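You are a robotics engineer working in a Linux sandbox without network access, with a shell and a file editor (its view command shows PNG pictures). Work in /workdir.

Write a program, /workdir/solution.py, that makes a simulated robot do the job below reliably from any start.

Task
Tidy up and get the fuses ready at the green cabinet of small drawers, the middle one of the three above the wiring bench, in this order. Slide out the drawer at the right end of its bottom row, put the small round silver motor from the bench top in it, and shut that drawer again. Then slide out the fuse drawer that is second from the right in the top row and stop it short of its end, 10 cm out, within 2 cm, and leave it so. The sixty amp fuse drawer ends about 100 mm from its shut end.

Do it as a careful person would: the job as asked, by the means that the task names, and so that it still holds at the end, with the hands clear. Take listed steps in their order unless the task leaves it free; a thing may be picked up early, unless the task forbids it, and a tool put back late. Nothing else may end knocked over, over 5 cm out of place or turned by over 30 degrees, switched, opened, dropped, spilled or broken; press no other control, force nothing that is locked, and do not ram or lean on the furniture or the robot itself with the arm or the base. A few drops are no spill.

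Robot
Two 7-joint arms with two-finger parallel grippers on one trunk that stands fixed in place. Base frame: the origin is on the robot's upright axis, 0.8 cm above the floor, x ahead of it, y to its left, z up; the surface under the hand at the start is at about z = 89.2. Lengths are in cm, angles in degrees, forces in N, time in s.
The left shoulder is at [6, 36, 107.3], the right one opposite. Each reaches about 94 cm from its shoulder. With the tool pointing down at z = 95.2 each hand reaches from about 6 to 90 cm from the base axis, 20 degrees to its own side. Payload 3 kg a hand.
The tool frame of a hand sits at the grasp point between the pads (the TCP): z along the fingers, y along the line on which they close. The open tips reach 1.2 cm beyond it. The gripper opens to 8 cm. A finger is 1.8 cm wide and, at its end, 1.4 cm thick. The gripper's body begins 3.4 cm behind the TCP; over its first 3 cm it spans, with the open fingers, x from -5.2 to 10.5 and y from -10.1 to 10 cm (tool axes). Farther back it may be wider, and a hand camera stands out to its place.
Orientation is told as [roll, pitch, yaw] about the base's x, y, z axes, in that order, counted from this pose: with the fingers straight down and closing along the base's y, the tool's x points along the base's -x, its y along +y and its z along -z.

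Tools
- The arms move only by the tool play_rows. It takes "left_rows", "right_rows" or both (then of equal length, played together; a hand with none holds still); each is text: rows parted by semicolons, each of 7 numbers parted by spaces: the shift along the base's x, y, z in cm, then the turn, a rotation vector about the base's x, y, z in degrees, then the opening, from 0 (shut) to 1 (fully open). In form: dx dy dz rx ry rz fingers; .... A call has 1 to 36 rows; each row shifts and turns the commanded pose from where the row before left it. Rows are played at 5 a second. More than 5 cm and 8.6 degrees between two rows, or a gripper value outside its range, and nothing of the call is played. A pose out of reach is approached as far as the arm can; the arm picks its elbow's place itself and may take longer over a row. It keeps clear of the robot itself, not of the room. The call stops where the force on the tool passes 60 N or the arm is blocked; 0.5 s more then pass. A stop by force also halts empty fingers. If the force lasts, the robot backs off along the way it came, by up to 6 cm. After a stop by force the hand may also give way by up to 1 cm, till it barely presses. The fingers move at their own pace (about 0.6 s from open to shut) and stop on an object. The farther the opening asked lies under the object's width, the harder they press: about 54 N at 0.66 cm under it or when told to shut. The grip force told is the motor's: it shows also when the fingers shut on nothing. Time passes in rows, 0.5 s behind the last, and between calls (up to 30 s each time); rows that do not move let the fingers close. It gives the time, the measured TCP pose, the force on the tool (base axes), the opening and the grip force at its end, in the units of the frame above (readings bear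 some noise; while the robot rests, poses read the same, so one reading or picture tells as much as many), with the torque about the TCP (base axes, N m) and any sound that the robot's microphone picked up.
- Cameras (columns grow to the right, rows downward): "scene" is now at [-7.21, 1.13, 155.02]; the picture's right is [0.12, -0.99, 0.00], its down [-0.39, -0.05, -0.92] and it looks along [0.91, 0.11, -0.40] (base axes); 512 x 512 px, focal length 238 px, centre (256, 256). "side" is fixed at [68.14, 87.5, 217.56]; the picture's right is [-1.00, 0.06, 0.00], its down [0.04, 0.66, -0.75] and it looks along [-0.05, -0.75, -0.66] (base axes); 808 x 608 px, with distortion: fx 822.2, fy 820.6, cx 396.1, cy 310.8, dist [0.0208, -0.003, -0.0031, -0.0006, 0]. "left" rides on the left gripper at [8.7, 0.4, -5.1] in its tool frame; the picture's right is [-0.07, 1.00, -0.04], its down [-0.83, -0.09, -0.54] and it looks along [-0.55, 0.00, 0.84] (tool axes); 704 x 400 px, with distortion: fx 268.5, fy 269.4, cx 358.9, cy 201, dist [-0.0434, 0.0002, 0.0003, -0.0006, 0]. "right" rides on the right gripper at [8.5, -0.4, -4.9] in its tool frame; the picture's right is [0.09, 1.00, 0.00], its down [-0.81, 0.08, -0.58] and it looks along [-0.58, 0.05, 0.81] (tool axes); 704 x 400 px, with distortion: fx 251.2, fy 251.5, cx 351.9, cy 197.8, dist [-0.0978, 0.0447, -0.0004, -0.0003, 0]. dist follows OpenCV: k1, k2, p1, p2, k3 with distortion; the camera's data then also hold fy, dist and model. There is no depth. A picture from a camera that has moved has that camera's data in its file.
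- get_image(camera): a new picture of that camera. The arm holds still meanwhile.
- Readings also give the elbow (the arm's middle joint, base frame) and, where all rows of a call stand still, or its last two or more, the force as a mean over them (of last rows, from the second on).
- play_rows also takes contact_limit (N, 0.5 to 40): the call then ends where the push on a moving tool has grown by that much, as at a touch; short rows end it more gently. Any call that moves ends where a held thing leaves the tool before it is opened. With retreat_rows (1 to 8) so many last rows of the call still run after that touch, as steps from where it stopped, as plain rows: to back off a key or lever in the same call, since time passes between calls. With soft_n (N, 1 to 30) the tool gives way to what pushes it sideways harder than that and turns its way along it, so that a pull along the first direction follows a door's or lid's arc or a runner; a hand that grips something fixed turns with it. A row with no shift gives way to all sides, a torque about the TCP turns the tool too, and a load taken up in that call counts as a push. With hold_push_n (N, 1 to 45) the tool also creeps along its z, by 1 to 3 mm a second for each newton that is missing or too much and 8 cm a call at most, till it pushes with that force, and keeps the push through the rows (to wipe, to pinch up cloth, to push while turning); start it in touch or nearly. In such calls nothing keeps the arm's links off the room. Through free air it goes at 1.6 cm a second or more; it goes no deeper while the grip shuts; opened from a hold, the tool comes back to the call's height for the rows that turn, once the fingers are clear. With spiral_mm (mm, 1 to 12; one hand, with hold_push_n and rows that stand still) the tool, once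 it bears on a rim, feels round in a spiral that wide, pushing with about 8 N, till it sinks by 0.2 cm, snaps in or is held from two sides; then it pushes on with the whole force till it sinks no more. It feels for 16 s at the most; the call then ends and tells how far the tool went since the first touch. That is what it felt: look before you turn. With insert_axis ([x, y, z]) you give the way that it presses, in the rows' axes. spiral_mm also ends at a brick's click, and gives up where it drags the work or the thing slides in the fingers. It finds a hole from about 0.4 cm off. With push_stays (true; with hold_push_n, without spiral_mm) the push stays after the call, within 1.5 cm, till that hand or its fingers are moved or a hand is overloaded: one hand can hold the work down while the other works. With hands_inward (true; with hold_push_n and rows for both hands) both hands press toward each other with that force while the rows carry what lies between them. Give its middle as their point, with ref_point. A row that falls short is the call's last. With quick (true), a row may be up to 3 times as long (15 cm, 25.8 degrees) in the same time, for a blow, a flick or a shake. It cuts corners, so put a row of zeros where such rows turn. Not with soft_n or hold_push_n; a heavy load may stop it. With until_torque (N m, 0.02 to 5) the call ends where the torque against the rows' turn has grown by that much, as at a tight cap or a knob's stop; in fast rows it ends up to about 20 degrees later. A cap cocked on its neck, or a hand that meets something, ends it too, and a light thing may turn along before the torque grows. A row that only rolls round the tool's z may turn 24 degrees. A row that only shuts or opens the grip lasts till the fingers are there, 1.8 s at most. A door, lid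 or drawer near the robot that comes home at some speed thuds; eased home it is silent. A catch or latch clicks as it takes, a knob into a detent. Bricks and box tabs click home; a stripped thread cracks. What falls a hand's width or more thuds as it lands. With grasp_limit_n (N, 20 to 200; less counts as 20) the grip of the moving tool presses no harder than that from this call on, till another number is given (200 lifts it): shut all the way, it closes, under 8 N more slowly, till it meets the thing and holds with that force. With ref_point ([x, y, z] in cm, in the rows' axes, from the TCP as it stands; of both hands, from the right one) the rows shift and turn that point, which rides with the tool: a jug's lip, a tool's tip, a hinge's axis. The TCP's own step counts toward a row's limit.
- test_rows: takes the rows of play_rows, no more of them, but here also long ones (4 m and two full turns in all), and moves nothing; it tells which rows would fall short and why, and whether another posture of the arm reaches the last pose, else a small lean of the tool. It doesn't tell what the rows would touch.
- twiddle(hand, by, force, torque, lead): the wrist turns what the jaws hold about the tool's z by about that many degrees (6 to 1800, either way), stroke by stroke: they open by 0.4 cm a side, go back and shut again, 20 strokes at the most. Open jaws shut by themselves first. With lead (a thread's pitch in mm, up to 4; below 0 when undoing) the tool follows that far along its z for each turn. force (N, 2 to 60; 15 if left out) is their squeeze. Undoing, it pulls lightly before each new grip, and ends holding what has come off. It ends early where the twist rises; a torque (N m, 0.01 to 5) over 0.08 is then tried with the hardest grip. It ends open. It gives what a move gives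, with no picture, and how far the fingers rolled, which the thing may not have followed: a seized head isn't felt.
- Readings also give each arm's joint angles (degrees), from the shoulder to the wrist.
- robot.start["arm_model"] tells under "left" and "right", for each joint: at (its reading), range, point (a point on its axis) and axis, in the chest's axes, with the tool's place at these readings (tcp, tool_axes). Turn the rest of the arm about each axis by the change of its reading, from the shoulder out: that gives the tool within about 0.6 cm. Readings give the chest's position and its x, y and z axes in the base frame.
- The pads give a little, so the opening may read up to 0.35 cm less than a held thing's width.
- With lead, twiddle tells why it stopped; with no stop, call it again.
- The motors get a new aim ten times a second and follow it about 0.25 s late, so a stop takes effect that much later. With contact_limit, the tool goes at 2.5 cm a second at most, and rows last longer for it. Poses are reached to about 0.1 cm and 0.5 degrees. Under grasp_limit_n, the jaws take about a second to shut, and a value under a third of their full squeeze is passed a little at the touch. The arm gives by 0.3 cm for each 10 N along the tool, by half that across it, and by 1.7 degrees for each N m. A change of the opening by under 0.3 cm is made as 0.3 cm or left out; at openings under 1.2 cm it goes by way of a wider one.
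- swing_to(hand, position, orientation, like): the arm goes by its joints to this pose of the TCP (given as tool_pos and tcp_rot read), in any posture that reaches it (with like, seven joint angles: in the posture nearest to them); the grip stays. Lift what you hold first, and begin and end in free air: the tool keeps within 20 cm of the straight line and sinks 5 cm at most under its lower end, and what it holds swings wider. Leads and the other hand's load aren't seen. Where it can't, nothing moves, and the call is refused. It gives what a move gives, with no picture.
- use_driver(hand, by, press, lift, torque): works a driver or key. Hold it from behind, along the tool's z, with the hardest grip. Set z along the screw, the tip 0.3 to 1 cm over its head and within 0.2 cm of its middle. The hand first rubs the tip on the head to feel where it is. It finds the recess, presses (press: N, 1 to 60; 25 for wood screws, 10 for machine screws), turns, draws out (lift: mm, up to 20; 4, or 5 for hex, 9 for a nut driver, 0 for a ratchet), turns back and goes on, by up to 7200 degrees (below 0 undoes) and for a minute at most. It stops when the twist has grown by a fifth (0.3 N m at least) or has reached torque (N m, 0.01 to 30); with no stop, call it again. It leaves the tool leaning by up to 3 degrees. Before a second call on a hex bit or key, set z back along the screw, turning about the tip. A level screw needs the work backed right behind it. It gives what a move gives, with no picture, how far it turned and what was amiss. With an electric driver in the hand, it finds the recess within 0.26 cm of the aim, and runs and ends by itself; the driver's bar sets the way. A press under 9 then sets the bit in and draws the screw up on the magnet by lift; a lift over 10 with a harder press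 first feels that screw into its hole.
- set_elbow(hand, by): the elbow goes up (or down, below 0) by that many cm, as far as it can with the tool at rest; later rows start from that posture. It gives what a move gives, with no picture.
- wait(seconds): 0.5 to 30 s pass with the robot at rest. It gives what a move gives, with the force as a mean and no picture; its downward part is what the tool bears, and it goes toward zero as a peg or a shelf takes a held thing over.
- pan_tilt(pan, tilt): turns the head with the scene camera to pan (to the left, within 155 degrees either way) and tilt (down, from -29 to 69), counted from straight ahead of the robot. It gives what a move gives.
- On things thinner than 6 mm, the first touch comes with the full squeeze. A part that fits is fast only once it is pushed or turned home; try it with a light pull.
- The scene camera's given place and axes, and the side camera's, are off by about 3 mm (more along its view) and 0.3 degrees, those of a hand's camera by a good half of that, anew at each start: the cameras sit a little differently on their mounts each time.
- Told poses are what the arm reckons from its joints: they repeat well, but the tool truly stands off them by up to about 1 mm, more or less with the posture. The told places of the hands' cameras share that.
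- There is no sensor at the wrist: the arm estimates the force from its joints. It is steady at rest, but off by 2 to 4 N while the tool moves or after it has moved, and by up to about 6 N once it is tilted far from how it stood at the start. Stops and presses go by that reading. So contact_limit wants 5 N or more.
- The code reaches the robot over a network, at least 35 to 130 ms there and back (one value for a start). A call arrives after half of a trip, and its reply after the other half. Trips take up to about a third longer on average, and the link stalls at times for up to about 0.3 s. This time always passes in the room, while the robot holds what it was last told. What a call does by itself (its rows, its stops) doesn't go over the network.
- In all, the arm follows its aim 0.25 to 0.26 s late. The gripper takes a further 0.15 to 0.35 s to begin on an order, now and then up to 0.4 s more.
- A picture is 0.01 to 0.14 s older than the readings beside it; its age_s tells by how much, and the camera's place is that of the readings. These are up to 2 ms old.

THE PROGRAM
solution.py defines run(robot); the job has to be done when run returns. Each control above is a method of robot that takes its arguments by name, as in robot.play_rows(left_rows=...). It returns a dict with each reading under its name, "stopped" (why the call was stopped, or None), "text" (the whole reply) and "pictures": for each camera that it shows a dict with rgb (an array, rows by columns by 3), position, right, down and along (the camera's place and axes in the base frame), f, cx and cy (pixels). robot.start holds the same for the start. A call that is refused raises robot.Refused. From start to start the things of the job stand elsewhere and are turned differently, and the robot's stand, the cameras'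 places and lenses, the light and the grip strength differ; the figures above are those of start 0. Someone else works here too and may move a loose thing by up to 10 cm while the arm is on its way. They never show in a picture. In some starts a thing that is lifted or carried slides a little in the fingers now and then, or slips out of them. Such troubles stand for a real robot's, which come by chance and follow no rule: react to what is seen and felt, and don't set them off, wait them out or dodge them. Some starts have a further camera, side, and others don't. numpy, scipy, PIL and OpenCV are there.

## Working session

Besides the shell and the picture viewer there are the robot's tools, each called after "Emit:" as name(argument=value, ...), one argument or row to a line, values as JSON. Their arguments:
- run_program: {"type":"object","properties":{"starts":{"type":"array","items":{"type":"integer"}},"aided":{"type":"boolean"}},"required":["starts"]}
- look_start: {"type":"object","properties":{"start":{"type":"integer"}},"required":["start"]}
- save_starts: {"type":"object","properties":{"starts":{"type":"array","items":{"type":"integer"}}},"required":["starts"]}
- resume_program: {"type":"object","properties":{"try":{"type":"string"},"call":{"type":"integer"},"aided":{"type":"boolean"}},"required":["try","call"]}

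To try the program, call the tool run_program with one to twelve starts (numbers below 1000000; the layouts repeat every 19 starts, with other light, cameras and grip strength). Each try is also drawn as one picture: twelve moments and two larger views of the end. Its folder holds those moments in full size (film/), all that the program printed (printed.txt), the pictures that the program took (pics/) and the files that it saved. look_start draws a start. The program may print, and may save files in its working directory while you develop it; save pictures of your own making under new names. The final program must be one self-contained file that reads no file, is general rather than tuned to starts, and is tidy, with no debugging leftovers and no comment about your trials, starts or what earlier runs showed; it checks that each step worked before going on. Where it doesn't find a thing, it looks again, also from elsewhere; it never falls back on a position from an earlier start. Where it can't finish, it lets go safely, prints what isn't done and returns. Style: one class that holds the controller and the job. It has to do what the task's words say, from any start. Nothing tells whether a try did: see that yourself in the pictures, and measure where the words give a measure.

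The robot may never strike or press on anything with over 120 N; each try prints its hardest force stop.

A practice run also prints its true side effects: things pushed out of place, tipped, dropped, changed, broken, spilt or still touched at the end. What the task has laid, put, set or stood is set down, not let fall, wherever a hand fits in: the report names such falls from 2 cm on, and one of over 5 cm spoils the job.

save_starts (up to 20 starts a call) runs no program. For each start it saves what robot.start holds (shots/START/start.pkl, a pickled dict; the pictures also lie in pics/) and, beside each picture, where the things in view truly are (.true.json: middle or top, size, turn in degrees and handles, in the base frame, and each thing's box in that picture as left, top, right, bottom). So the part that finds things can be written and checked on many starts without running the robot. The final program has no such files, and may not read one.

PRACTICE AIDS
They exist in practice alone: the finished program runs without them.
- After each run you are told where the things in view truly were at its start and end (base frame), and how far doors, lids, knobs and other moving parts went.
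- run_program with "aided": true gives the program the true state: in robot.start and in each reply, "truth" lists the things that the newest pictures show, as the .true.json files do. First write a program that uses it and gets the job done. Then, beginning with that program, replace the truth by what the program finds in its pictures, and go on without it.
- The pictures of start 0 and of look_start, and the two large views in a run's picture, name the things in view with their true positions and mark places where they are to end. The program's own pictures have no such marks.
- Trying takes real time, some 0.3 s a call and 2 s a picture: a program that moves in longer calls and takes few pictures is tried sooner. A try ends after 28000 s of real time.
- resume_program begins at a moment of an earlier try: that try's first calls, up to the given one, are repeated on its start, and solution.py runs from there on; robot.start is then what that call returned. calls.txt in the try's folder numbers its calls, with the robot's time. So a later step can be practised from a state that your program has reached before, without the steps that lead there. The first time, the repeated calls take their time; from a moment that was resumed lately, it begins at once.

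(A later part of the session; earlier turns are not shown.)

```bash
cd /workdir && cat src/g_job.py; cat dev/hook_lie.py; cat st.py
```

```text
class CabinetJob:
    """Controls one hand at a time and does the job. A step that fails raises RuntimeError."""

    def __init__(self, robot):
        self.robot = robot
        self.readings = robot.start
        self.shoulders = {hand: np.add(robot.start["chest position"], arm["point"][0])
                          for hand, arm in robot.start["arm_model"].items() if hand in SIDES}
        self.frame = BASE
        self.hand = "left"
        self.opening = OPEN
        self.head_picture = None

    # The controller.

    def reading(self, name):
        return np.array(self.readings[f"{self.hand}_{name}"], float)

    def place(self):
        return from_base(self.frame, self.reading("tool_pos"))

    def stretch(self, hand, place, tilt):
        """How far an arm's wrist is from its shoulder with the hand in this pose."""
        offset = place - from_base(self.frame, self.shoulders[hand])
        *across, up = turn(0, tilt).inv().apply(offset)
        return np.hypot(up + WRIST_UP, np.linalg.norm(across) - WRIST_BACK)

    def play(self, place, attitude=None, step=4.0, **options):
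        """Head straight for a pose, by this step in each row, till something stops the hand."""
        shift = to_base(self.frame, place) - self.reading("tool_pos")
        now = Rotation.from_euler("xyz", self.reading("tcp_rot"), degrees=True)
        goal = now if attitude is None else turn(self.frame[3]) * turn(*attitude)
        twist = (goal * now.inv()).as_rotvec(degrees=True)
        count = 1 + int(max(np.linalg.norm(shift) / step, np.linalg.norm(twist) / 7))
        row = " ".join(f"{n:.4f}" for n in (*shift / count, *twist / count, self.opening / OPEN))
        for played in range(0, count, MOST_ROWS):
            rows = ";".join([row] * min(MOST_ROWS, count - played))
            self.readings = self.robot.play_rows(**{f"{self.hand}_rows": rows}, **options)
            self.note("play", place, attitude)  #DEV
            if self.readings["stopped"]:
                return

    def note(self, tag, place, attitude):  #DEV
        log(tag, self.hand[0], self.readings["clock"], self.place(), attitude or "", "err", np.linalg.norm(self.place() - place), "F", self.reading("wrist_force"), "w", self.reading("gripper_width"), "q", self.reading("joint angles").astype(int), "e", self.reading("elbow").astype(int), (self.readings["stopped"] or "")[:100])  #DEV

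    def move(self, place, attitude=None, **options):
        """Go straight to a pose. A thing that slips from the fingers only interrupts that."""
        held = self.holds_motor()
        self.play(place, attitude, **options)
        if held and not self.holds_motor():
            self.play(place, attitude, **options)
        if np.linalg.norm(self.place() - place) > 1:
            raise RuntimeError(f"the {self.hand} hand was held up on its way")

    def grip(self, opening, **options):
        """Drive the fingers to an opening, and give the one that they reach."""
        self.opening = opening
        self.play(self.place(), **options)
        return float(self.reading("gripper_width"))

    def holds_motor(self):
        return self.opening == 0 and abs(self.reading("gripper_width") - 2 * MOTOR_RADIUS) < 0.8

    def picture(self, camera):
        """A picture, taken once the robot has come to rest."""
        self.readings = self.robot.wait(seconds=0.5)
        import pickle; o = self.robot.get_image(camera=camera); self.n = getattr(self, "n", 0) + 1; o["frame"] = self.frame; pickle.dump(o, open(f"v{self.n}.pkl", "wb")); log("PIC", self.n); return o["pictures"][camera]  #DEV
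        return self.robot.get_image(camera=camera)["pictures"][camera]

    def look(self, places, attitude=None):
        """Take a picture with the hand's camera from each of these places."""
        pictures = []
        for place in places:
            self.move(place, attitude)
            pictures.append(self.picture(self.hand))
        return pictures

    def views(self, pictures):
        return [view_of(picture, self.frame) for picture in pictures]

    def park(self):
        """Take the hand, which points down, out to its own side."""
        place = from_base(self.frame, (46, 50 * SIDES[self.hand], 126))
        self.move(place, (-self.frame[3], 0, 0))

    def back_off(self):
        """Draw the hand straight back from the cabinet, till it is clear of an open drawer."""
        x, y, z = self.place()
        self.move((min(x, CLEAR_X), y, z), step=3)

    def turn_hand(self, up):
        """Turn the hand up to face the cabinet with its camera on top, or down again.

        It is done with the arm across the body, where the wrist need not straighten out.
        """
        side = SIDES[self.hand]
        attitudes = [(0, 30, 0), (0, 80, 70 * side), FACING]
        self.back_off()
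        for attitude in attitudes if up else attitudes[::-1]:
            self.move((CLEAR_X - 2, 2 - 6 * side, 8), attitude)

    def nearest_hand(self, drawer):
        return min(SIDES, key=lambda hand: self.stretch(hand, handle_of(drawer), FACING[1]))

    # The cabinet and its drawers.

    def find_cabinet(self):
        for self.hand in SIDES:
            self.park()
        for pan in (5, 25, -20):
            self.readings = self.robot.pan_tilt(pan=pan, tilt=20)
            self.head_picture = self.picture("scene")
            for self.frame in spot_cabinets(view_of(self.head_picture)):
                if self.confirm_cabinet():
                    return
                self.turn_hand(up=False)
                self.park()
        raise RuntimeError("the green cabinet is not to be seen")

    def confirm_cabinet(self):
        """Look at the spotted cabinet from near by; if it is the green one, keep its true frame."""
        self.hand = self.nearest_hand(MOTOR_DRAWER)
        self.turn_hand(up=True)
        for x, z in ((CLEAR_X, 12), (CLEAR_X - 4, 9)):
            pictures = self.look([(x, 2, z), (x, 18, z)], (0, 105, 180))
            frame = fit_cabinet([view_of(picture) for picture in pictures], self.frame)
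            if frame is not None and rim_is_green([view_of(shot, frame) for shot in pictures]):
                self.frame = frame
                return True
        return False

    def measure(self, drawer):
        """How far a drawer stands out."""
        self.opening = OPEN
        for side, rise in ((4, 0), (3, -2), (5, 2)):
            places = handle_of(drawer) + grid(CLEAR_X, (side, -side), rise)
            out = drawer_out(self.views(self.look(places, FACING)), drawer)
            if out is not None:
                return out
        raise RuntimeError("the drawer's front is not to be seen")

    def set_drawer(self, drawer, target):
        """Slide a drawer till it is seen to stand this far out, more firmly if it sticks."""
        out = self.measure(drawer)
        for force in (15, 15, 30, 40):
            self.slide(drawer, out, target, force)
            out = self.measure(drawer)
            if abs(out - target) < 0.6:
                return out
        raise RuntimeError(f"the drawer stays {out:.1f} cm out")

    def slide(self, drawer, out, target, force):
        """Take a drawer by its handle, move it, easing it over the last bit, and let go."""
        handle = handle_of(drawer, out)
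        attitude = FACING if drawer[1] > 0 else (0, 90, 180)
        self.opening = HALF_OPEN
        self.move(handle - 5 * INWARD, attitude, step=3)
        self.play(handle, step=0.5, contact_limit=TOUCH)
        if abs(self.grip(0, soft_n=5) - HANDLE_WIDTH) < 0.5:
            stroke = out - target
            end = self.place()[0] + stroke + (0.6 if target == 0 else 0)
            if abs(stroke) > 1:
                self.play(self.place() + (stroke - np.sign(stroke)) * INWARD, step=0.8, soft_n=5)
            self.play((end, *self.place()[1:]), step=0.1, contact_limit=force)
        self.grip(HALF_OPEN)
        self.move(self.place() - 5 * INWARD, step=2)

    def look_into_drawer(self):
        """A view down into the open motor drawer."""
        self.opening = OPEN
        self.move((CLEAR_X, 0, 8), PEERING)
        view, = self.views(self.look([(-12, 0, 8)]))
        self.back_off()
        return view

    # The motor.

    def put_motor_away(self):
        before = self.look_into_drawer()
        spot = free_spot(before)
        for _ in range(5):
            self.turn_hand(up=False)
            attitude, way = self.pick_motor()
            try:
                self.stow_motor(spot)
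            except RuntimeError:
                self.put_back(attitude, way)
                raise
            self.turn_hand(up=True)
            if something_added(before, self.look_into_drawer()):
                return
        raise RuntimeError("the motor does not arrive in the drawer")

    def survey(self):
        """Search the bench for the motor. Gives it, the bench's height and the clearance map."""
        side = SIDES[self.hand]
        circuit = np.array([(-32, 18 * side, -8), (-32, -12 * side, -8),
                            (-26, -10 * side, -18), (-26, 10 * side, -18)])
        for back, across, tilt in ((0, 4, -10), (8, 4 - 3 * side, -10), (0, 4 + 8 * side, 15)):
            views = self.views(self.look(circuit + (-back, across, back / 2), (0, tilt, 0)))
            bench = bench_height(views[2:])
            log("bench", bench)  #DEV
            motor = None if bench is None else find_motor(views, bench)
            if motor is not None:
                return motor, bench, clearance_map(views + self.views([self.head_picture]), bench)
        raise RuntimeError("the motor is not to be seen on the bench")

    def pick_motor(self):
        """Find the motor and lift it clear of the bench. Gives the attitude and way it took."""
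        for _ in range(6):
            self.opening = OPEN
            motor, bench, clearance = self.survey()
            shoulder = from_base(self.frame, self.shoulders[self.hand])
            attitude, way = plan_pick(motor, bench, clearance, shoulder)
            self.move(way[0], attitude)
            passed = self.creep_along(way[1:3])
            if passed == 2:
                self.grasp(motor, bench, way[3])
            for corner in way[passed::-1]:
                self.move(corner, step=1.5)
            if self.holds_motor():
                return attitude, way
        raise RuntimeError("the motor cannot be got hold of")

    def creep_along(self, corners):
        """Go slowly from corner to corner till the hand touches. Gives how many were passed."""
        for passed, corner in enumerate(corners):
            self.play(corner, contact_limit=TOUCH)
            if np.linalg.norm(self.place() - corner) > 1:
                return passed
        return len(corners)

    def grasp(self, motor, bench, place):
        """From above the motor, see that it still is there, go down and shut the fingers on it."""
        view, = self.views([self.picture(self.hand)])
        shift = motor_shift(view, bench, motor)
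        if shift is None:
            return
        self.play(place + shift, step=0.3, contact_limit=TOUCH)
        if self.place()[2] < place[2] + 0.5:
            self.grip(0)
            if not self.holds_motor():
                self.grip(OPEN)

    def stow_motor(self, spot):
        """Carry the motor round the drawer's front and set it down inside, unless it is lost."""
        def attitude(place):
            reached = (t for t in range(25, 50) if self.stretch(self.hand, place, t) < WRIST_REACH)
            return 0, next(reached, 50), 0

        above, inside, floor = grid(spot, 0, (7.8, 2.6, -0.5))
        x, y, _ = self.place()
        self.move((min(x, CLEAR_X), y, above[2]), (0, 25, 0), step=3)
        if self.holds_motor():
            self.move(above, attitude(above), step=2)
            self.play(inside, attitude(inside), step=0.4, contact_limit=TOUCH)
            if not self.readings["stopped"]:
                self.set_down(floor)
            self.move(above, attitude(above), step=1)
        self.back_off()
        if self.holds_motor():
            raise RuntimeError("something in the drawer is in the motor's way")

    def set_down(self, below):
        """Lower the motor toward a place till it touches down, and open the fingers a little."""
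        width = float(self.reading("gripper_width"))
        self.play(below, step=0.15, contact_limit=7)
        self.grip(width + 0.7)

    def put_back(self, attitude, way):
        """Return the motor, if it is held, along the way that it came."""
        if self.holds_motor():
            self.back_off()
            self.move(way[0], attitude, step=2)
            passed = self.creep_along(way[1:3])
            self.set_down((*self.place()[:2], way[-1][2] - 1))
            for corner in way[passed::-1]:
                self.move(corner, step=1.5)

    # The job.

    def set_fuse_drawer(self):
        hand = self.nearest_hand(FUSE_DRAWER)
        if hand != self.hand:
            self.turn_hand(up=False)
            self.park()
            self.hand = hand
            self.turn_hand(up=True)
        out = self.set_drawer(FUSE_DRAWER, FUSE_DRAWER_OUT)
        print(f"The fuse drawer stands {out:.1f} cm out.")

    def run(self):
        steps = [("find the green cabinet", self.find_cabinet),
                 ("open the motor drawer", lambda: self.set_drawer(MOTOR_DRAWER, MOTOR_DRAWER_OUT)),
                 ("put the motor in it", self.put_motor_away),
                 ("shut the motor drawer", lambda: self.set_drawer(MOTOR_DRAWER, 0)),
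                 ("slide out the fuse drawer", self.set_fuse_drawer)]
        for done, (_, step) in enumerate(steps):
            try:
                step()
            except (RuntimeError, self.robot.Refused) as trouble:
                print(f"Stopped: {trouble}. Not done:", ", ".join(name for name, _ in steps[done:]))
                self.let_go()
                return

    def let_go(self):
        if self.opening == 0:
            self.grip(HALF_OPEN)
        self.play(self.place() - 5 * INWARD, contact_limit=TOUCH)


def run(robot):
    CabinetJob(robot).run()

def run(robot):
    j=CabinetJob(robot); j.find_cabinet(); j.back_off()
    att,way=j.pick_motor(); bench=way[0][2]-22; S=SIDES[j.hand]
    def tm():
        t=[t for t in robot.get_image(camera=j.hand)['truth'] if t['name']=='small motor' and t['centre'][2]<120]
        return (from_base(j.frame,t[0]['centre']).round(1),t[0]['tilt'],t[0]['yaw']) if t else None
    rng=np.random.default_rng(int(j.frame[0]*1000))
    j.move((-24,4,bench+24),(0,15,0)); hd=-S*rng.uniform(0,60)
    j.move((-17,5,bench+24),(hd,rng.uniform(70,95),0)); j.grip(OPEN); robot.wait(seconds=3)
    j.move((-26,4,bench+24),(0,0,0)); print('hd',hd,tm())
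    circuit = np.array([(-32, 18 * S, -8), (-32, -12 * S, -8),(-26, -10 * S, -18), (-26, 10 * S, -18)])
    j.n=100; j.look(circuit+(0,4,0),(0,-10,0)); m=tm(); print(m)
    if m and m[0][0]>-24 and 0<m[0][1]<10:
        for h in (0,-50,50): j.look([(*m[0][:2],bench+7)],(h,15,0))
import sys,glob,re
import numpy as np,json
TRUE={}
for s in range(19):
    for f in glob.glob(f'/workdir/shots/{s}/**/*.true.json',recursive=True):
        t=json.load(open(f)); t=t['things'] if isinstance(t,dict) else t
        for a in t:
            if a['name']=='small motor drawer':
                ax=np.array(a['axis']); TRUE[s]=np.append(np.array(a['handles'][0])-ax*a['now'],np.degrees(np.arctan2(-ax[1],-ax[0])))
for run in sorted(glob.glob(f'/workdir/runs/{sys.argv[1]}_*'),key=lambda s:int(re.findall(r'start(\d+)',s)[0])):
    L=open(run+'/log.txt').read().splitlines()
    g=lambda k:[l[len(k)+1:] for l in L if l.startswith(k+' ')]
    e=[eval(re.search(r' e (\[.*?\])',l)[1]) for l in L if l.startswith(('play','swing'))]
    Q=np.array([eval(re.search(r' q (\[.*?\])',l)[1]) for l in L if l.startswith('play')]); sw=[int(x) for x in (Q[:,0].min(),Q[:,2].min(),Q[:,2].max(),Q[:,5].min())]; fr=np.array(eval(g('fit')[-1].split(' ',2)[2]))-TRUE[int(run.split('start')[1])%19]
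    stops=[re.sub(r'stopped in row \d+ \(\w+ hand\): ','',l[l.rindex(']')+2:])[4:22]+re.search(r'\[.*?\]',l)[0].replace(' ','') for l in L if l.startswith('play') and len(l)-l.rindex(']')>4]
    F=max(np.linalg.norm(eval(re.search(r' F (\[.*?\])',l)[1])) for l in L if l.startswith('play'))
    print(run.split('start')[1],fr.round(1).tolist(),'grn %.3f'%min(eval(g('green')[-1])),'emin',min(x[2] for x in e),'sw',sw,'F%.0f'%F,'out',[' '.join(o.split()[2:]) for o in g('out')],'patch',[p.split()[0] for p in g('patch')],'pose',[(p.split()[0]+'/'+p.split('] ')[1].split()[0]) for p in g('poses')],'plan',[p.replace('.0,',',').replace(', ',',') for p in g('plan')],'still',g('still'),'add',g('added'),stops)
```

Emit:
run_program(
  starts=[38,39,40,41,42,43,44,45],
)

```text
start 38: the program ran to its end; ended at 220 s after 128 calls; force stops 0; side effects: none; picture: runs/010_start38/film.png
truly, at the start (base frame, cm): small motor drawer middle [89.4, -6.7, 129.6], slid to 0.0 (shut 0.0, open 13.3); small motor middle [65.2, -1.4, 90.7], turned -80.0 degrees; sixty amp fuse drawer middle [89.9, 2.9, 148.2], slid to 0.0 (shut 0.0, open 13.3); iron end cap drawer middle [87.9, -37.5, 129.6], slid to 0.0 (shut 0.0, open 13.3); plastic coupling drawer middle [87.9, -37.5, 135.8], slid to 0.0 (shut 0.0, open 13.3); tap washer drawer middle [87.5, -47.0, 129.6], slid to 0.0 (shut 0.0, open 13.3); plastic end cap drawer middle [87.5, -47.0, 135.8], slid to 0.0 (shut 0.0, open 13.3); brass tee drawer middle [87.9, -37.5, 142.0], slid to 0.0 (shut 0.0, open 13.3); brass coupling drawer middle [87.5, -47.0, 142.0], slid to 0.0 (shut 0.0, open 13.3); copper lug drawer middle [91.3, 31.4, 129.6], slid to 0.0 (shut 0.0, open 13.3); terminal strip drawer middle [91.3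, 31.4, 135.8], slid to 0.0 (shut 0.0, open 13.3); copper elbow drawer middle [87.9, -37.5, 148.2], slid to 0.0 (shut 0.0, open 13.3); terminal strip middle [92.7, 31.4, 134.9], turned 76.0 degrees; red wire nut drawer middle [91.3, 31.4, 142.0], slid to 0.0 (shut 0.0, open 13.3); thread tape drawer middle [87.0, -56.6, 129.6], slid to 0.0 (shut 0.0, open 13.3); heat sink drawer middle [90.8, 21.9, 129.6], slid to 0.0 (shut 0.0, open 13.3)
truly, at the end (base frame, cm): small motor drawer middle [89.4, -6.7, 129.6], slid to -0.0 (shut 0.0, open 13.3); small motor middle [86.8, -6.7, 129.5], turned -83.0 degrees; sixty amp fuse drawer middle [80.4, 3.3, 148.2], slid to 9.47 (shut 0.0, open 13.3); capacitor middle [86.6, 4.6, 142.1], turned 125.0 degrees; wire spool middle [88.4, -4.0, 155.6], turned 8.0 degrees; yellow wire nut drawer middle [89.4, -6.7, 148.2], slid to 0.0 (shut 0.0, open 13.3); capacitor drawer middle [89.9, 2.9, 142.0], slid to 0.0 (shut 0.0, open 13.3); relay drawer middle [89.4, -6.7, 142.0], slid to 0.0 (shut 0.0, open 13.3); relay middle [90.7, -6.9, 141.7], turned 54.0 degrees; ferrite ring drawer middle [89.9, 2.9, 135.8], slid to 0.0 (shut 0.0, open 13.3); water jug middle [31.6, -50.1, 96.7], turned -153.0 degrees; forty amp fuse drawer middle [90.4, 12.4, 148.2], slid to 0.0 (shut 0.0, open 13.3); dial knob drawer middle [89.4, -6.7, 135.8], slid to 0.0 (shut 0.0, open 13.3); grey wire nut drawer middle [90.4, 12.4, 142.0], slid to 0.0 (shut 0.0, open 13.3); wire spool middle [92.1, 7.3, 155.6], turned -71.0 degrees; dial knob middle [90.6, -4.6, 135.1], turned 31.0 degrees
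truly, parts that move: small motor drawer slides from 0 (shut) to 133 (open) mm: 0 at the start, 0 to 129.8 on the way, -0 at the end; sixty amp fuse drawer slides from 0 (shut) to 133 (open) mm: 0 at the start, 0 to 94.7 on the way, 94.7 at the end; iron end cap drawer slides from 0 (shut) to 133 (open) mm: 0 at the start, 0 to 0 on the way, 0 at the end; plastic coupling drawer slides from 0 (shut) to 133 (open) mm: 0 at the start, 0 to 0 on the way, 0 at the end; tap washer drawer slides from 0 (shut) to 133 (open) mm: 0 at the start, 0 to 0 on the way, 0 at the end; plastic end cap drawer slides from 0 (shut) to 133 (open) mm: 0 at the start, 0 to 0 on the way, 0 at the end; brass tee drawer slides from 0 (shut) to 133 (open) mm: 0 at the start, 0 to 0 on the way, 0 at the end; brass coupling drawer slides from 0 (shut) to 133 (open) mm: 0 at the start, 0 to 0 on the way, 0 at the end
The fuse drawer stands 10.2 cm out.

start 39: the program ran to its end; ended at 218 s after 139 calls; force stops 0; side effects: none; picture: runs/010_start39/film.png
truly, at the start (base frame, cm): small motor drawer middle [81.1, 4.2, 130.6], slid to 2.64 (shut 0.0, open 13.3); small motor middle [57.5, 6.8, 91.7], turned -91.0 degrees; sixty amp fuse drawer middle [82.8, 13.9, 149.2], slid to 0.0 (shut 0.0, open 13.3); copper lug drawer middle [80.0, 42.3, 130.6], slid to 0.0 (shut 0.0, open 13.3); heat sink drawer middle [80.9, 32.9, 130.6], slid to 0.0 (shut 0.0, open 13.3); terminal strip drawer middle [80.0, 42.3, 136.8], slid to 0.0 (shut 0.0, open 13.3); cable gland drawer middle [80.9, 32.9, 136.8], slid to 0.0 (shut 0.0, open 13.3); thirty amp fuse middle [77.1, 32.5, 148.0], turned -23.0 degrees; twenty amp fuse middle [76.1, 42.9, 148.0], turned -179.0 degrees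; red wire nut drawer middle [80.0, 42.3, 143.0], slid to 0.0 (shut 0.0, open 13.3); blue wire nut drawer middle [80.9, 32.9, 143.0], slid to 0.0 (shut 0.0, open 13.3); toggle switch drawer middle [81.9, 23.4, 130.6], slid to 0.0 (shut 0.0, open 13.3); grommet drawer middle [81.9, 23.4, 136.8], slid to 0.0 (shut 0.0, open 13.3); twenty amp fuse drawer middle [80.0, 42.3, 149.2], slid to 0.0 (shut 0.0, open 13.3); forty amp fuse middle [78.3, 23.4, 148.0], turned 47.0 degrees; thirty amp fuse drawer middle [80.9, 32.9, 149.2], slid to 0.0 (shut 0.0, open 13.3)
truly, at the end (base frame, cm): small motor drawer middle [83.8, 4.4, 130.6], slid to -0.0 (shut 0.0, open 13.3); small motor middle [80.8, 4.3, 130.5], turned -100.0 degrees; small motor drawer compartment top [85.0, 4.6, 129.0], turned -84.0 degrees; sixty amp fuse drawer middle [72.9, 12.9, 149.2], slid to 9.93 (shut 0.0, open 13.3); sixty amp fuse middle [69.5, 10.2, 148.0], turned -96.0 degrees; forty amp fuse middle [78.3, 23.4, 148.0], turned 47.0 degrees; yellow wire nut drawer middle [83.8, 4.4, 149.2], slid to 0.0 (shut 0.0, open 13.3); wire spool middle [83.0, 6.1, 156.7], turned -18.0 degrees; capacitor drawer middle [82.8, 13.9, 143.0], slid to 0.0 (shut 0.0, open 13.3); relay drawer middle [83.8, 4.4, 143.0], slid to 0.0 (shut 0.0, open 13.3); water jug middle [32.5, -47.1, 97.7], turned -144.0 degrees; relay middle [85.0, 4.3, 142.7], turned 62.0 degrees; pilot lamp middle [80.2, 11.2, 130.8], turned -128.0 degrees; ferrite ring drawer middle [82.8, 13.9, 136.8], slid to 0.0 (shut 0.0, open 13.3); dial knob drawer middle [83.8, 4.4, 136.8], slid to 0.0 (shut 0.0, open 13.3); forty amp fuse drawer middle [81.9, 23.4, 149.2], slid to 0.0 (shut 0.0, open 13.3)
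truly, parts that move: small motor drawer slides from 0 (shut) to 133 (open) mm: 26.4 at the start, -0 to 129.8 on the way, -0 at the end; sixty amp fuse drawer slides from 0 (shut) to 133 (open) mm: 0 at the start, 0 to 99.3 on the way, 99.3 at the end; copper lug drawer slides from 0 (shut) to 133 (open) mm: 0 at the start, 0 to 0 on the way, 0 at the end; heat sink drawer slides from 0 (shut) to 133 (open) mm: 0 at the start, 0 to 0 on the way, 0 at the end; terminal strip drawer slides from 0 (shut) to 133 (open) mm: 0 at the start, 0 to 0 on the way, 0 at the end; cable gland drawer slides from 0 (shut) to 133 (open) mm: 0 at the start, 0 to 0 on the way, 0 at the end; red wire nut drawer slides from 0 (shut) to 133 (open) mm: 0 at the start, 0 to 0 on the way, 0 at the end; blue wire nut drawer slides from 0 (shut) to 133 (open) mm: 0 at the start, 0 to 0 on the way, 0 at the end
The fuse drawer stands 10.1 cm out.

start 40: the program ran to its end; ended at 211 s after 128 calls; force stops 0; side effects: none; picture: runs/010_start40/film.png
truly, at the start (base frame, cm): small motor drawer middle [86.4, -6.2, 130.4], slid to 0.0 (shut 0.0, open 13.3); small motor middle [64.4, -3.1, 91.6], turned -109.0 degrees; sixty amp fuse drawer middle [87.1, 3.3, 149.0], slid to 0.0 (shut 0.0, open 13.3); iron end cap drawer middle [84.0, -37.0, 130.4], slid to 0.0 (shut 0.0, open 13.3); plastic coupling drawer middle [84.0, -37.0, 136.6], slid to 0.0 (shut 0.0, open 13.3); tap washer drawer middle [83.2, -46.5, 130.4], slid to 0.0 (shut 0.0, open 13.3); plastic end cap drawer middle [83.2, -46.5, 136.6], slid to 0.0 (shut 0.0, open 13.3); brass tee drawer middle [84.0, -37.0, 142.8], slid to 0.0 (shut 0.0, open 13.3); brass coupling drawer middle [83.2,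 -46.5, 142.8], slid to 0.0 (shut 0.0, open 13.3); thread tape drawer middle [82.5, -56.0, 130.4], slid to 0.0 (shut 0.0, open 13.3); copper lug drawer middle [89.4, 31.8, 130.4], slid to 0.0 (shut 0.0, open 13.3); copper elbow drawer middle [84.0, -37.0, 149.0], slid to 0.0 (shut 0.0, open 13.3); iron elbow drawer middle [82.5, -56.0, 136.6], slid to 0.0 (shut 0.0, open 13.3); terminal strip drawer middle [89.4, 31.8, 136.6], slid to 0.0 (shut 0.0, open 13.3); copper tee drawer middle [83.2, -46.5, 149.0], slid to -0.0 (shut 0.0, open 13.3); heat sink drawer middle [88.6, 22.3, 130.4], slid to 0.0 (shut 0.0, open 13.3)
truly, at the end (base frame, cm): small motor drawer middle [86.4, -6.2, 130.4], slid to -0.0 (shut 0.0, open 13.3); small motor middle [84.1, -6.2, 130.4], turned -119.0 degrees; sixty amp fuse drawer middle [77.3, 4.1, 149.0], slid to 9.89 (shut 0.0, open 13.3); yellow wire nut drawer middle [86.4, -6.2, 149.0], slid to 0.0 (shut 0.0, open 13.3); capacitor drawer middle [87.1, 3.3, 142.8], slid to 0.0 (shut 0.0, open 13.3); relay drawer middle [86.4, -6.2, 142.8], slid to 0.0 (shut 0.0, open 13.3); wire spool middle [86.6, -5.3, 156.6], turned -39.0 degrees; relay middle [87.6, -6.5, 142.5], turned 52.0 degrees; ferrite ring drawer middle [87.1, 3.3, 136.6], slid to 0.0 (shut 0.0, open 13.3); water jug middle [29.9, -50.4, 97.5], turned -154.0 degrees; dial knob drawer middle [86.4, -6.2, 136.6], slid to 0.0 (shut 0.0, open 13.3); forty amp fuse drawer middle [87.9, 12.8, 149.0], slid to 0.0 (shut 0.0, open 13.3); grey wire nut drawer middle [87.9, 12.8, 142.8], slid to 0.0 (shut 0.0, open 13.3); dial knob middle [87.7, -4.2, 136.0], turned 29.0 degrees; wire spool middle [89.5, 7.6, 156.6], turned -72.0 degrees; ferrite ring middle [88.3, 2.0, 135.6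], turned -156.0 degrees
truly, parts that move: small motor drawer slides from 0 (shut) to 133 (open) mm: 0 at the start, 0 to 132.6 on the way, -0 at the end; sixty amp fuse drawer slides from 0 (shut) to 133 (open) mm: 0 at the start, 0 to 98.9 on the way, 98.9 at the end; iron end cap drawer slides from 0 (shut) to 133 (open) mm: 0 at the start, 0 to 0 on the way, 0 at the end; plastic coupling drawer slides from 0 (shut) to 133 (open) mm: 0 at the start, 0 to 0 on the way, 0 at the end; tap washer drawer slides from 0 (shut) to 133 (open) mm: 0 at the start, 0 to 0 on the way, 0 at the end; plastic end cap drawer slides from 0 (shut) to 133 (open) mm: 0 at the start, 0 to 0 on the way, 0 at the end; brass tee drawer slides from 0 (shut) to 133 (open) mm: 0 at the start, 0 to 0 on the way, 0 at the end; brass coupling drawer slides from 0 (shut) to 133 (open) mm: 0 at the start, 0 to 0 on the way, 0 at the end
The fuse drawer stands 10.1 cm out.

start 41: the program ran to its end; ended at 176 s after 119 calls; force stops 0; side effects: none; picture: runs/010_start41/film.png
truly, at the start (base frame, cm): small motor drawer middle [85.5, 5.0, 131.2], slid to 2.63 (shut 0.0, open 13.3); small motor middle [60.9, 10.8, 92.3], turned -103.0 degrees; small motor drawer compartment top [86.7, 4.9, 129.6], turned -95.0 degrees; sixty amp fuse drawer middle [89.0, 14.3, 149.8], slid to 0.0 (shut 0.0, open 13.3); tap washer drawer middle [84.7, -35.5, 131.2], slid to 0.0 (shut 0.0, open 13.3); thread tape drawer middle [83.9, -45.0, 131.2], slid to 0.0 (shut 0.0, open 13.3); plastic end cap drawer middle [84.7, -35.5, 137.4], slid to 0.0 (shut 0.0, open 13.3); iron elbow drawer middle [83.9, -45.0, 137.4], slid to 0.0 (shut 0.0, open 13.3); iron end cap drawer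 middle [85.5, -26.0, 131.2], slid to 0.0 (shut 0.0, open 13.3); brass coupling drawer middle [84.7, -35.5, 143.6], slid to 0.0 (shut 0.0, open 13.3); plastic coupling drawer middle [85.5, -26.0, 137.4], slid to 0.0 (shut 0.0, open 13.3); brass end cap drawer middle [83.9, -45.0, 143.6], slid to 0.0 (shut 0.0, open 13.3); flare nut drawer middle [83.1, -54.4, 131.2], slid to 0.0 (shut 0.0, open 13.3); iron tee drawer middle [83.1, -54.4, 137.4], slid to 0.0 (shut 0.0, open 13.3); brass tee drawer middle [85.5, -26.0, 143.6], slid to 0.0 (shut 0.0, open 13.3); heat sink drawer middle [90.6, 33.3, 131.2], slid to 0.0 (shut 0.0, open 13.3)
truly, at the end (base frame, cm): small motor drawer middle [88.1, 4.8, 131.2], slid to 0.01 (shut 0.0, open 13.3); small motor middle [85.3, 5.0, 131.1], turned -74.0 degrees; sixty amp fuse drawer middle [79.2, 15.1, 149.8], slid to 9.75 (shut 0.0, open 13.3); capacitor middle [85.8, 14.3, 143.7], turned 118.0 degrees; yellow wire nut drawer middle [88.1, 4.8, 149.8], slid to 0.0 (shut 0.0, open 13.3); capacitor drawer middle [89.0, 14.3, 143.6], slid to 0.0 (shut 0.0, open 13.3); relay drawer middle [88.1, 4.8, 143.6], slid to 0.0 (shut 0.0, open 13.3); capacitor middle [89.5, 13.8, 143.7], turned 92.0 degrees; relay middle [89.4, 4.5, 143.3], turned 52.0 degrees; wire spool middle [89.5, 5.3, 157.1], turned -33.0 degrees; ferrite ring drawer middle [89.0, 14.3, 137.4], slid to 0.0 (shut 0.0, open 13.3); forty amp fuse drawer middle [89.8, 23.8, 149.8], slid to 0.0 (shut 0.0, open 13.3); dial knob drawer middle [88.1, 4.8, 137.4], slid to 0.0 (shut 0.0, open 13.3); grey wire nut drawer middle [89.8, 23.8, 143.6], slid to 0.0 (shut 0.0, open 13.3); red charger clamp middle [42.9, -57.5, 92.5], turned -95.0 degrees; wire spool middle [91.4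, 18.6, 157.1], turned -73.0 degrees
truly, parts that move: small motor drawer slides from 0 (shut) to 133 (open) mm: 26.3 at the start, 0.1 to 130.5 on the way, 0.1 at the end; sixty amp fuse drawer slides from 0 (shut) to 133 (open) mm: 0 at the start, 0 to 97.5 on the way, 97.5 at the end; tap washer drawer slides from 0 (shut) to 133 (open) mm: 0 at the start, 0 to 0 on the way, 0 at the end; thread tape drawer slides from 0 (shut) to 133 (open) mm: 0 at the start, 0 to 0 on the way, 0 at the end; plastic end cap drawer slides from 0 (shut) to 133 (open) mm: 0 at the start, 0 to 0 on the way, 0 at the end; iron elbow drawer slides from 0 (shut) to 133 (open) mm: 0 at the start, 0 to 0 on the way, 0 at the end; iron end cap drawer slides from 0 (shut) to 133 (open) mm: 0 at the start, 0 to 0 on the way, 0 at the end; brass coupling drawer slides from 0 (shut) to 133 (open) mm: 0 at the start, 0 to 0 on the way, 0 at the end
The fuse drawer stands 9.9 cm out.

start 42: the program ran to its end; ended at 210 s after 128 calls; force stops 0; side effects: none; picture: runs/010_start42/film.png
truly, at the start (base frame, cm): small motor drawer middle [89.9, -3.0, 130.6], slid to 0.0 (shut 0.0, open 13.3); small motor middle [67.5, -2.2, 91.6], turned -92.0 degrees; sixty amp fuse drawer middle [89.7, 6.5, 149.2], slid to 0.0 (shut 0.0, open 13.3); copper lug drawer middle [88.9, 35.1, 130.6], slid to 0.0 (shut 0.0, open 13.3); terminal strip drawer middle [88.9, 35.1, 136.8], slid to 0.0 (shut 0.0, open 13.3); iron end cap drawer middle [90.7, -33.9, 130.6], slid to 0.0 (shut 0.0, open 13.3); heat sink drawer middle [89.1, 25.6, 130.6], slid to 0.0 (shut 0.0, open 13.3); red wire nut drawer middle [88.9, 35.1, 143.0], slid to 0.0 (shut 0.0, open 13.3); plastic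 coupling drawer middle [90.7, -33.9, 136.8], slid to 0.0 (shut 0.0, open 13.3); cable gland drawer middle [89.1, 25.6, 136.8], slid to -0.0 (shut 0.0, open 13.3); coil winder reset button middle [42.5, -16.2, 105.9], slid to -0.0 (shut 0.0, open 0.4); plastic end cap drawer middle [91.0, -43.4, 136.8], slid to 0.0 (shut 0.0, open 13.3); copper elbow middle [88.3, -34.2, 148.5], turned 154.0 degrees; brass tee drawer middle [90.7, -33.9, 143.0], slid to 0.0 (shut 0.0, open 13.3); blue wire nut drawer middle [89.1, 25.6, 143.0], slid to 0.0 (shut 0.0, open 13.3); twenty amp fuse drawer middle [88.9, 35.1, 149.2], slid to 0.0 (shut 0.0, open 13.3)
truly, at the end (base frame, cm): small motor drawer middle [89.9, -3.0, 130.6], slid to 0.0 (shut 0.0, open 13.3); small motor middle [87.9, -3.0, 130.4], turned -101.0 degrees; small motor drawer compartment top [91.1, -3.0, 129.0], turned -88.0 degrees; sixty amp fuse drawer middle [79.9, 6.3, 149.2], slid to 9.75 (shut 0.0, open 13.3); water jug middle [38.3, -52.6, 97.7], turned -148.0 degrees; yellow wire nut drawer middle [89.9, -3.0, 149.2], slid to 0.0 (shut 0.0, open 13.3); wire spool middle [89.4, -0.1, 156.5], turned 37.0 degrees; capacitor drawer middle [89.7, 6.5, 143.0], slid to 0.0 (shut 0.0, open 13.3); relay drawer middle [89.9, -3.0, 143.0], slid to 0.0 (shut 0.0, open 13.3); relay middle [91.6, -1.9, 142.7], turned 80.0 degrees; ferrite ring drawer middle [89.7, 6.5, 136.8], slid to 0.0 (shut 0.0, open 13.3); forty amp fuse drawer middle [89.4, 16.0, 149.2], slid to 0.0 (shut 0.0, open 13.3); dial knob drawer middle [89.9, -3.0, 136.8], slid to 0.0 (shut 0.0, open 13.3); grey wire nut drawer middle [89.4, 16.0, 143.0], slid to 0.0 (shut 0.0, open 13.3); wire spool middle [91.6, 11.1, 156.5], turned -66.0 degrees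; dial knob middle [90.9, -0.9, 136.2], turned 35.0 degrees
truly, parts that move: small motor drawer slides from 0 (shut) to 133 (open) mm: 0 at the start, 0 to 130.5 on the way, 0 at the end; sixty amp fuse drawer slides from 0 (shut) to 133 (open) mm: 0 at the start, 0 to 97.5 on the way, 97.5 at the end; copper lug drawer slides from 0 (shut) to 133 (open) mm: 0 at the start, 0 to 0 on the way, 0 at the end; terminal strip drawer slides from 0 (shut) to 133 (open) mm: 0 at the start, 0 to 0 on the way, 0 at the end; iron end cap drawer slides from 0 (shut) to 133 (open) mm: 0 at the start, 0 to 0 on the way, 0 at the end; heat sink drawer slides from 0 (shut) to 133 (open) mm: 0 at the start, 0 to 0 on the way, 0 at the end; red wire nut drawer slides from 0 (shut) to 133 (open) mm: 0 at the start, 0 to 0 on the way, 0 at the end; plastic coupling drawer slides from 0 (shut) to 133 (open) mm: 0 at the start, 0 to 0 on the way, 0 at the end
The fuse drawer stands 10.2 cm out.

start 43: the program ran to its end; ended at 207 s after 128 calls; force stops 0; side effects: none; picture: runs/010_start43/film.png
truly, at the start (base frame, cm): small motor drawer middle [84.8, -7.1, 130.1], slid to 2.53 (shut 0.0, open 13.3); small motor middle [60.6, -3.4, 91.3], turned -78.0 degrees; sixty amp fuse drawer middle [87.3, 2.5, 148.7], slid to 0.0 (shut 0.0, open 13.3); heat sink middle [83.5, 21.7, 129.4], turned -88.0 degrees; iron end cap drawer middle [87.5, -38.0, 130.1], slid to 0.0 (shut 0.0, open 13.3); copper lug drawer middle [87.2, 31.0, 130.1], slid to 0.0 (shut 0.0, open 13.3); plastic coupling drawer middle [87.5, -38.0, 136.3], slid to 0.0 (shut 0.0, open 13.3); terminal strip drawer middle [87.2, 31.0, 136.3], slid to 0.0 (shut 0.0, open 13.3); tap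 washer drawer middle [87.5, -47.5, 130.1], slid to 0.0 (shut 0.0, open 13.3); brass tee drawer middle [87.5, -38.0, 142.5], slid to 0.0 (shut 0.0, open 13.3); red wire nut drawer middle [87.2, 31.0, 142.5], slid to 0.0 (shut 0.0, open 13.3); plastic end cap drawer middle [87.5, -47.5, 136.3], slid to 0.0 (shut 0.0, open 13.3); heat sink drawer middle [87.3, 21.5, 130.1], slid to 0.0 (shut 0.0, open 13.3); cable gland drawer middle [87.3, 21.5, 136.3], slid to 0.0 (shut 0.0, open 13.3); brass coupling drawer middle [87.5, -47.5, 142.5], slid to 0.0 (shut 0.0, open 13.3); coil winder reset button middle [39.6, -19.2, 105.4], slid to -0.0 (shut 0.0, open 0.4)
truly, at the end (base frame, cm): small motor drawer middle [87.4, -7.1, 130.1], slid to -0.0 (shut 0.0, open 13.3); small motor middle [84.5, -7.2, 130.1], turned -98.0 degrees; sixty amp fuse drawer middle [77.2, 2.4, 148.7], slid to 10.08 (shut 0.0, open 13.3); yellow wire nut drawer middle [87.4, -7.1, 148.7], slid to 0.0 (shut 0.0, open 13.3); grey wire nut middle [84.6, 11.1, 142.1], turned -112.0 degrees; capacitor drawer middle [87.3, 2.5, 142.5], slid to 0.0 (shut 0.0, open 13.3); relay drawer middle [87.4, -7.1, 142.5], slid to -0.0 (shut 0.0, open 13.3); water jug middle [31.5, -53.5, 97.1], turned -150.0 degrees; relay middle [88.6, -7.3, 142.1], turned 57.0 degrees; ferrite ring drawer middle [87.3, 2.5, 136.3], slid to 0.0 (shut 0.0, open 13.3); forty amp fuse drawer middle [87.3, 12.0, 148.7], slid to 0.0 (shut 0.0, open 13.3); dial knob drawer middle [87.4, -7.1, 136.3], slid to 0.0 (shut 0.0, open 13.3); grey wire nut drawer middle [87.3, 12.0, 142.5], slid to 0.0 (shut 0.0, open 13.3); pilot lamp middle [85.2, 1.0, 130.2], turned -139.0 degrees; wire spool middle [89.3, 7.0, 156.2], turned -68.0 degrees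; dial knob middle [88.5, -5.0, 135.6], turned 34.0 degrees
truly, parts that move: small motor drawer slides from 0 (shut) to 133 (open) mm: 25.3 at the start, -0 to 130.9 on the way, -0 at the end; sixty amp fuse drawer slides from 0 (shut) to 133 (open) mm: 0 at the start, 0 to 100.8 on the way, 100.8 at the end; iron end cap drawer slides from 0 (shut) to 133 (open) mm: 0 at the start, 0 to 0 on the way, 0 at the end; copper lug drawer slides from 0 (shut) to 133 (open) mm: 0 at the start, 0 to 0 on the way, 0 at the end; plastic coupling drawer slides from 0 (shut) to 133 (open) mm: 0 at the start, 0 to 0 on the way, 0 at the end; terminal strip drawer slides from 0 (shut) to 133 (open) mm: 0 at the start, 0 to 0 on the way, 0 at the end; tap washer drawer slides from 0 (shut) to 133 (open) mm: 0 at the start, 0 to 0 on the way, 0 at the end; brass tee drawer slides from 0 (shut) to 133 (open) mm: 0 at the start, 0 to 0 on the way, 0 at the end
The fuse drawer stands 10.2 cm out.

start 44: the program ran to its end; ended at 190 s after 119 calls; force stops 0; side effects: none; picture: runs/010_start44/film.png
truly, at the start (base frame, cm): small motor drawer middle [81.0, 2.3, 129.4], slid to 2.51 (shut 0.0, open 13.3); small motor middle [62.4, 7.9, 90.5], turned -103.0 degrees; sixty amp fuse drawer middle [84.0, 11.7, 148.0], slid to 0.0 (shut 0.0, open 13.3); tap washer drawer middle [81.4, -38.2, 129.4], slid to 0.0 (shut 0.0, open 13.3); plastic end cap drawer middle [81.4, -38.2, 135.6], slid to 0.0 (shut 0.0, open 13.3); iron end cap drawer middle [81.9, -28.7, 129.4], slid to 0.0 (shut 0.0, open 13.3); plastic coupling drawer middle [81.9, -28.7, 135.6], slid to 0.0 (shut 0.0, open 13.3); thread tape drawer middle [80.9, -47.7, 129.4], slid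 to 0.0 (shut 0.0, open 13.3); brass coupling drawer middle [81.4, -38.2, 141.8], slid to 0.0 (shut 0.0, open 13.3); brass tee drawer middle [81.9, -28.7, 141.8], slid to 0.0 (shut 0.0, open 13.3); heat sink drawer middle [85.0, 30.7, 129.4], slid to 0.0 (shut 0.0, open 13.3); copper lug drawer middle [85.5, 40.2, 129.4], slid to 0.0 (shut 0.0, open 13.3); cable gland drawer middle [85.0, 30.7, 135.6], slid to 0.0 (shut 0.0, open 13.3); terminal strip drawer middle [85.5, 40.2, 135.6], slid to 0.0 (shut 0.0, open 13.3); copper tee drawer middle [81.4, -38.2, 148.0], slid to 0.0 (shut 0.0, open 13.3); blue wire nut drawer middle [85.0, 30.7, 141.8], slid to 0.0 (shut 0.0, open 13.3)
truly, at the end (base frame, cm): small motor drawer middle [83.5, 2.2, 129.4], slid to 0.0 (shut 0.0, open 13.3); small motor middle [81.0, 2.5, 129.3], turned -106.0 degrees; small motor drawer compartment top [84.8, 2.1, 127.8], turned -93.0 degrees; sixty amp fuse drawer middle [74.1, 12.2, 148.0], slid to 9.97 (shut 0.0, open 13.3); yellow wire nut drawer middle [83.5, 2.2, 148.0], slid to 0.0 (shut 0.0, open 13.3); wire spool middle [83.1, 3.4, 155.6], turned -13.0 degrees; capacitor drawer middle [84.0, 11.7, 141.8], slid to 0.0 (shut 0.0, open 13.3); relay drawer middle [83.5, 2.2, 141.8], slid to 0.0 (shut 0.0, open 13.3); relay middle [84.8, 1.9, 141.5], turned 54.0 degrees; ferrite ring drawer middle [84.0, 11.7, 135.6], slid to 0.0 (shut 0.0, open 13.3); forty amp fuse drawer middle [84.5, 21.2, 148.0], slid to 0.0 (shut 0.0, open 13.3); dial knob drawer middle [83.5, 2.2, 135.6], slid to 0.0 (shut 0.0, open 13.3); grey wire nut drawer middle [84.5, 21.2, 141.8], slid to 0.0 (shut 0.0, open 13.3); dial knob middle [84.7, 4.2, 134.9], turned 30.0 degrees; water jug middle [30.5, -41.3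, 96.5], turned -153.0 degrees; ferrite ring middle [85.2, 13.4, 134.7], turned -137.0 degrees
truly, parts that move: small motor drawer slides from 0 (shut) to 133 (open) mm: 25.1 at the start, 0 to 131.4 on the way, 0 at the end; sixty amp fuse drawer slides from 0 (shut) to 133 (open) mm: 0 at the start, 0 to 99.7 on the way, 99.7 at the end; tap washer drawer slides from 0 (shut) to 133 (open) mm: 0 at the start, 0 to 0 on the way, 0 at the end; plastic end cap drawer slides from 0 (shut) to 133 (open) mm: 0 at the start, 0 to 0 on the way, 0 at the end; iron end cap drawer slides from 0 (shut) to 133 (open) mm: 0 at the start, 0 to 0 on the way, 0 at the end; plastic coupling drawer slides from 0 (shut) to 133 (open) mm: 0 at the start, 0 to 0 on the way, 0 at the end; thread tape drawer slides from 0 (shut) to 133 (open) mm: 0 at the start, 0 to 0 on the way, 0 at the end; brass coupling drawer slides from 0 (shut) to 133 (open) mm: 0 at the start, 0 to 0 on the way, 0 at the end
The fuse drawer stands 10.0 cm out.

start 45: the program ran to its end; ended at 188 s after 119 calls; force stops 0; side effects: none; picture: runs/010_start45/film.png
truly, at the start (base frame, cm): small motor drawer middle [87.4, -12.8, 130.5], slid to 2.58 (shut 0.0, open 13.3); small motor middle [66.0, -6.1, 91.6], turned -107.0 degrees; sixty amp fuse drawer middle [91.0, -3.6, 149.1], slid to 0.0 (shut 0.0, open 13.3); iron end cap drawer middle [86.7, -43.9, 130.5], slid to 0.0 (shut 0.0, open 13.3); plastic coupling drawer middle [86.7, -43.9, 136.7], slid to 0.0 (shut 0.0, open 13.3); brass tee drawer middle [86.7, -43.9, 142.9], slid to -0.0 (shut 0.0, open 13.3); tap washer drawer middle [85.7, -53.3, 130.5], slid to 0.0 (shut 0.0, open 13.3); coil winder reset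 button middle [41.2, -20.0, 105.9], slid to -0.0 (shut 0.0, open 0.4); plastic end cap drawer middle [85.7, -53.3, 136.7], slid to 0.0 (shut 0.0, open 13.3); coil winder crank middle [44.4, -20.3, 102.0], turned to 0.0 degrees (shut 0.0, open 360.0); brass coupling drawer middle [85.7, -53.3, 142.9], slid to 0.0 (shut 0.0, open 13.3); copper elbow drawer middle [86.7, -43.9, 149.1], slid to 0.0 (shut 0.0, open 13.3); copper tee drawer middle [85.7, -53.3, 149.1], slid to -0.0 (shut 0.0, open 13.3); thread tape drawer middle [84.7, -62.8, 130.5], slid to 0.0 (shut 0.0, open 13.3); copper lug drawer middle [94.0, 24.8, 130.5], slid to 0.0 (shut 0.0, open 13.3); iron elbow drawer middle [84.7, -62.8, 136.7], slid to 0.0 (shut 0.0, open 13.3)
truly, at the end (base frame, cm): small motor drawer middle [90.0, -13.1, 130.5], slid to 0.0 (shut 0.0, open 13.3); small motor middle [87.7, -13.0, 130.4], turned -110.0 degrees; sixty amp fuse drawer middle [81.0, -2.6, 149.1], slid to 10.05 (shut 0.0, open 13.3); capacitor middle [87.4, -5.3, 143.2], turned 128.0 degrees; capacitor middle [89.2, -1.7, 143.2], turned 82.0 degrees; yellow wire nut drawer middle [90.0, -13.1, 149.1], slid to 0.0 (shut 0.0, open 13.3); capacitor drawer middle [91.0, -3.6, 142.9], slid to 0.0 (shut 0.0, open 13.3); relay drawer middle [90.0, -13.1, 142.9], slid to 0.0 (shut 0.0, open 13.3); relay middle [91.2, -13.5, 142.6], turned 51.0 degrees; ferrite ring drawer middle [91.0, -3.6, 136.7], slid to 0.0 (shut 0.0, open 13.3); forty amp fuse drawer middle [92.0, 5.8, 149.1], slid to 0.0 (shut 0.0, open 13.3); dial knob drawer middle [90.0, -13.1, 136.7], slid to 0.0 (shut 0.0, open 13.3); heat-shrink sleeve middle [42.9, 62.6, 95.1], slid to 0.0 (shut 0.0, open 8.6); grey wire nut drawer middle [92.0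, 5.8, 142.9], slid to 0.0 (shut 0.0, open 13.3); dial knob middle [91.3, -11.1, 136.0], turned 27.0 degrees; wire spool middle [93.4, 0.6, 156.7], turned -74.0 degrees
truly, parts that move: small motor drawer slides from 0 (shut) to 133 (open) mm: 25.8 at the start, -0 to 132.1 on the way, 0 at the end; sixty amp fuse drawer slides from 0 (shut) to 133 (open) mm: 0 at the start, 0 to 100.5 on the way, 100.5 at the end; iron end cap drawer slides from 0 (shut) to 133 (open) mm: 0 at the start, 0 to 0 on the way, 0 at the end; plastic coupling drawer slides from 0 (shut) to 133 (open) mm: 0 at the start, 0 to 0 on the way, 0 at the end; brass tee drawer slides from 0 (shut) to 133 (open) mm: -0 at the start, -0 to -0 on the way, -0 at the end; tap washer drawer slides from 0 (shut) to 133 (open) mm: 0 at the start, 0 to 0 on the way, 0 at the end; coil winder reset button slides from 0 (shut) to 4 (open) mm: -0 at the start, -0 to -0 on the way, -0 at the end; plastic end cap drawer slides from 0 (shut) to 133 (open) mm: 0 at the start, 0 to 0 on the way, 0 at the end
The fuse drawer stands 10.0 cm out.
```

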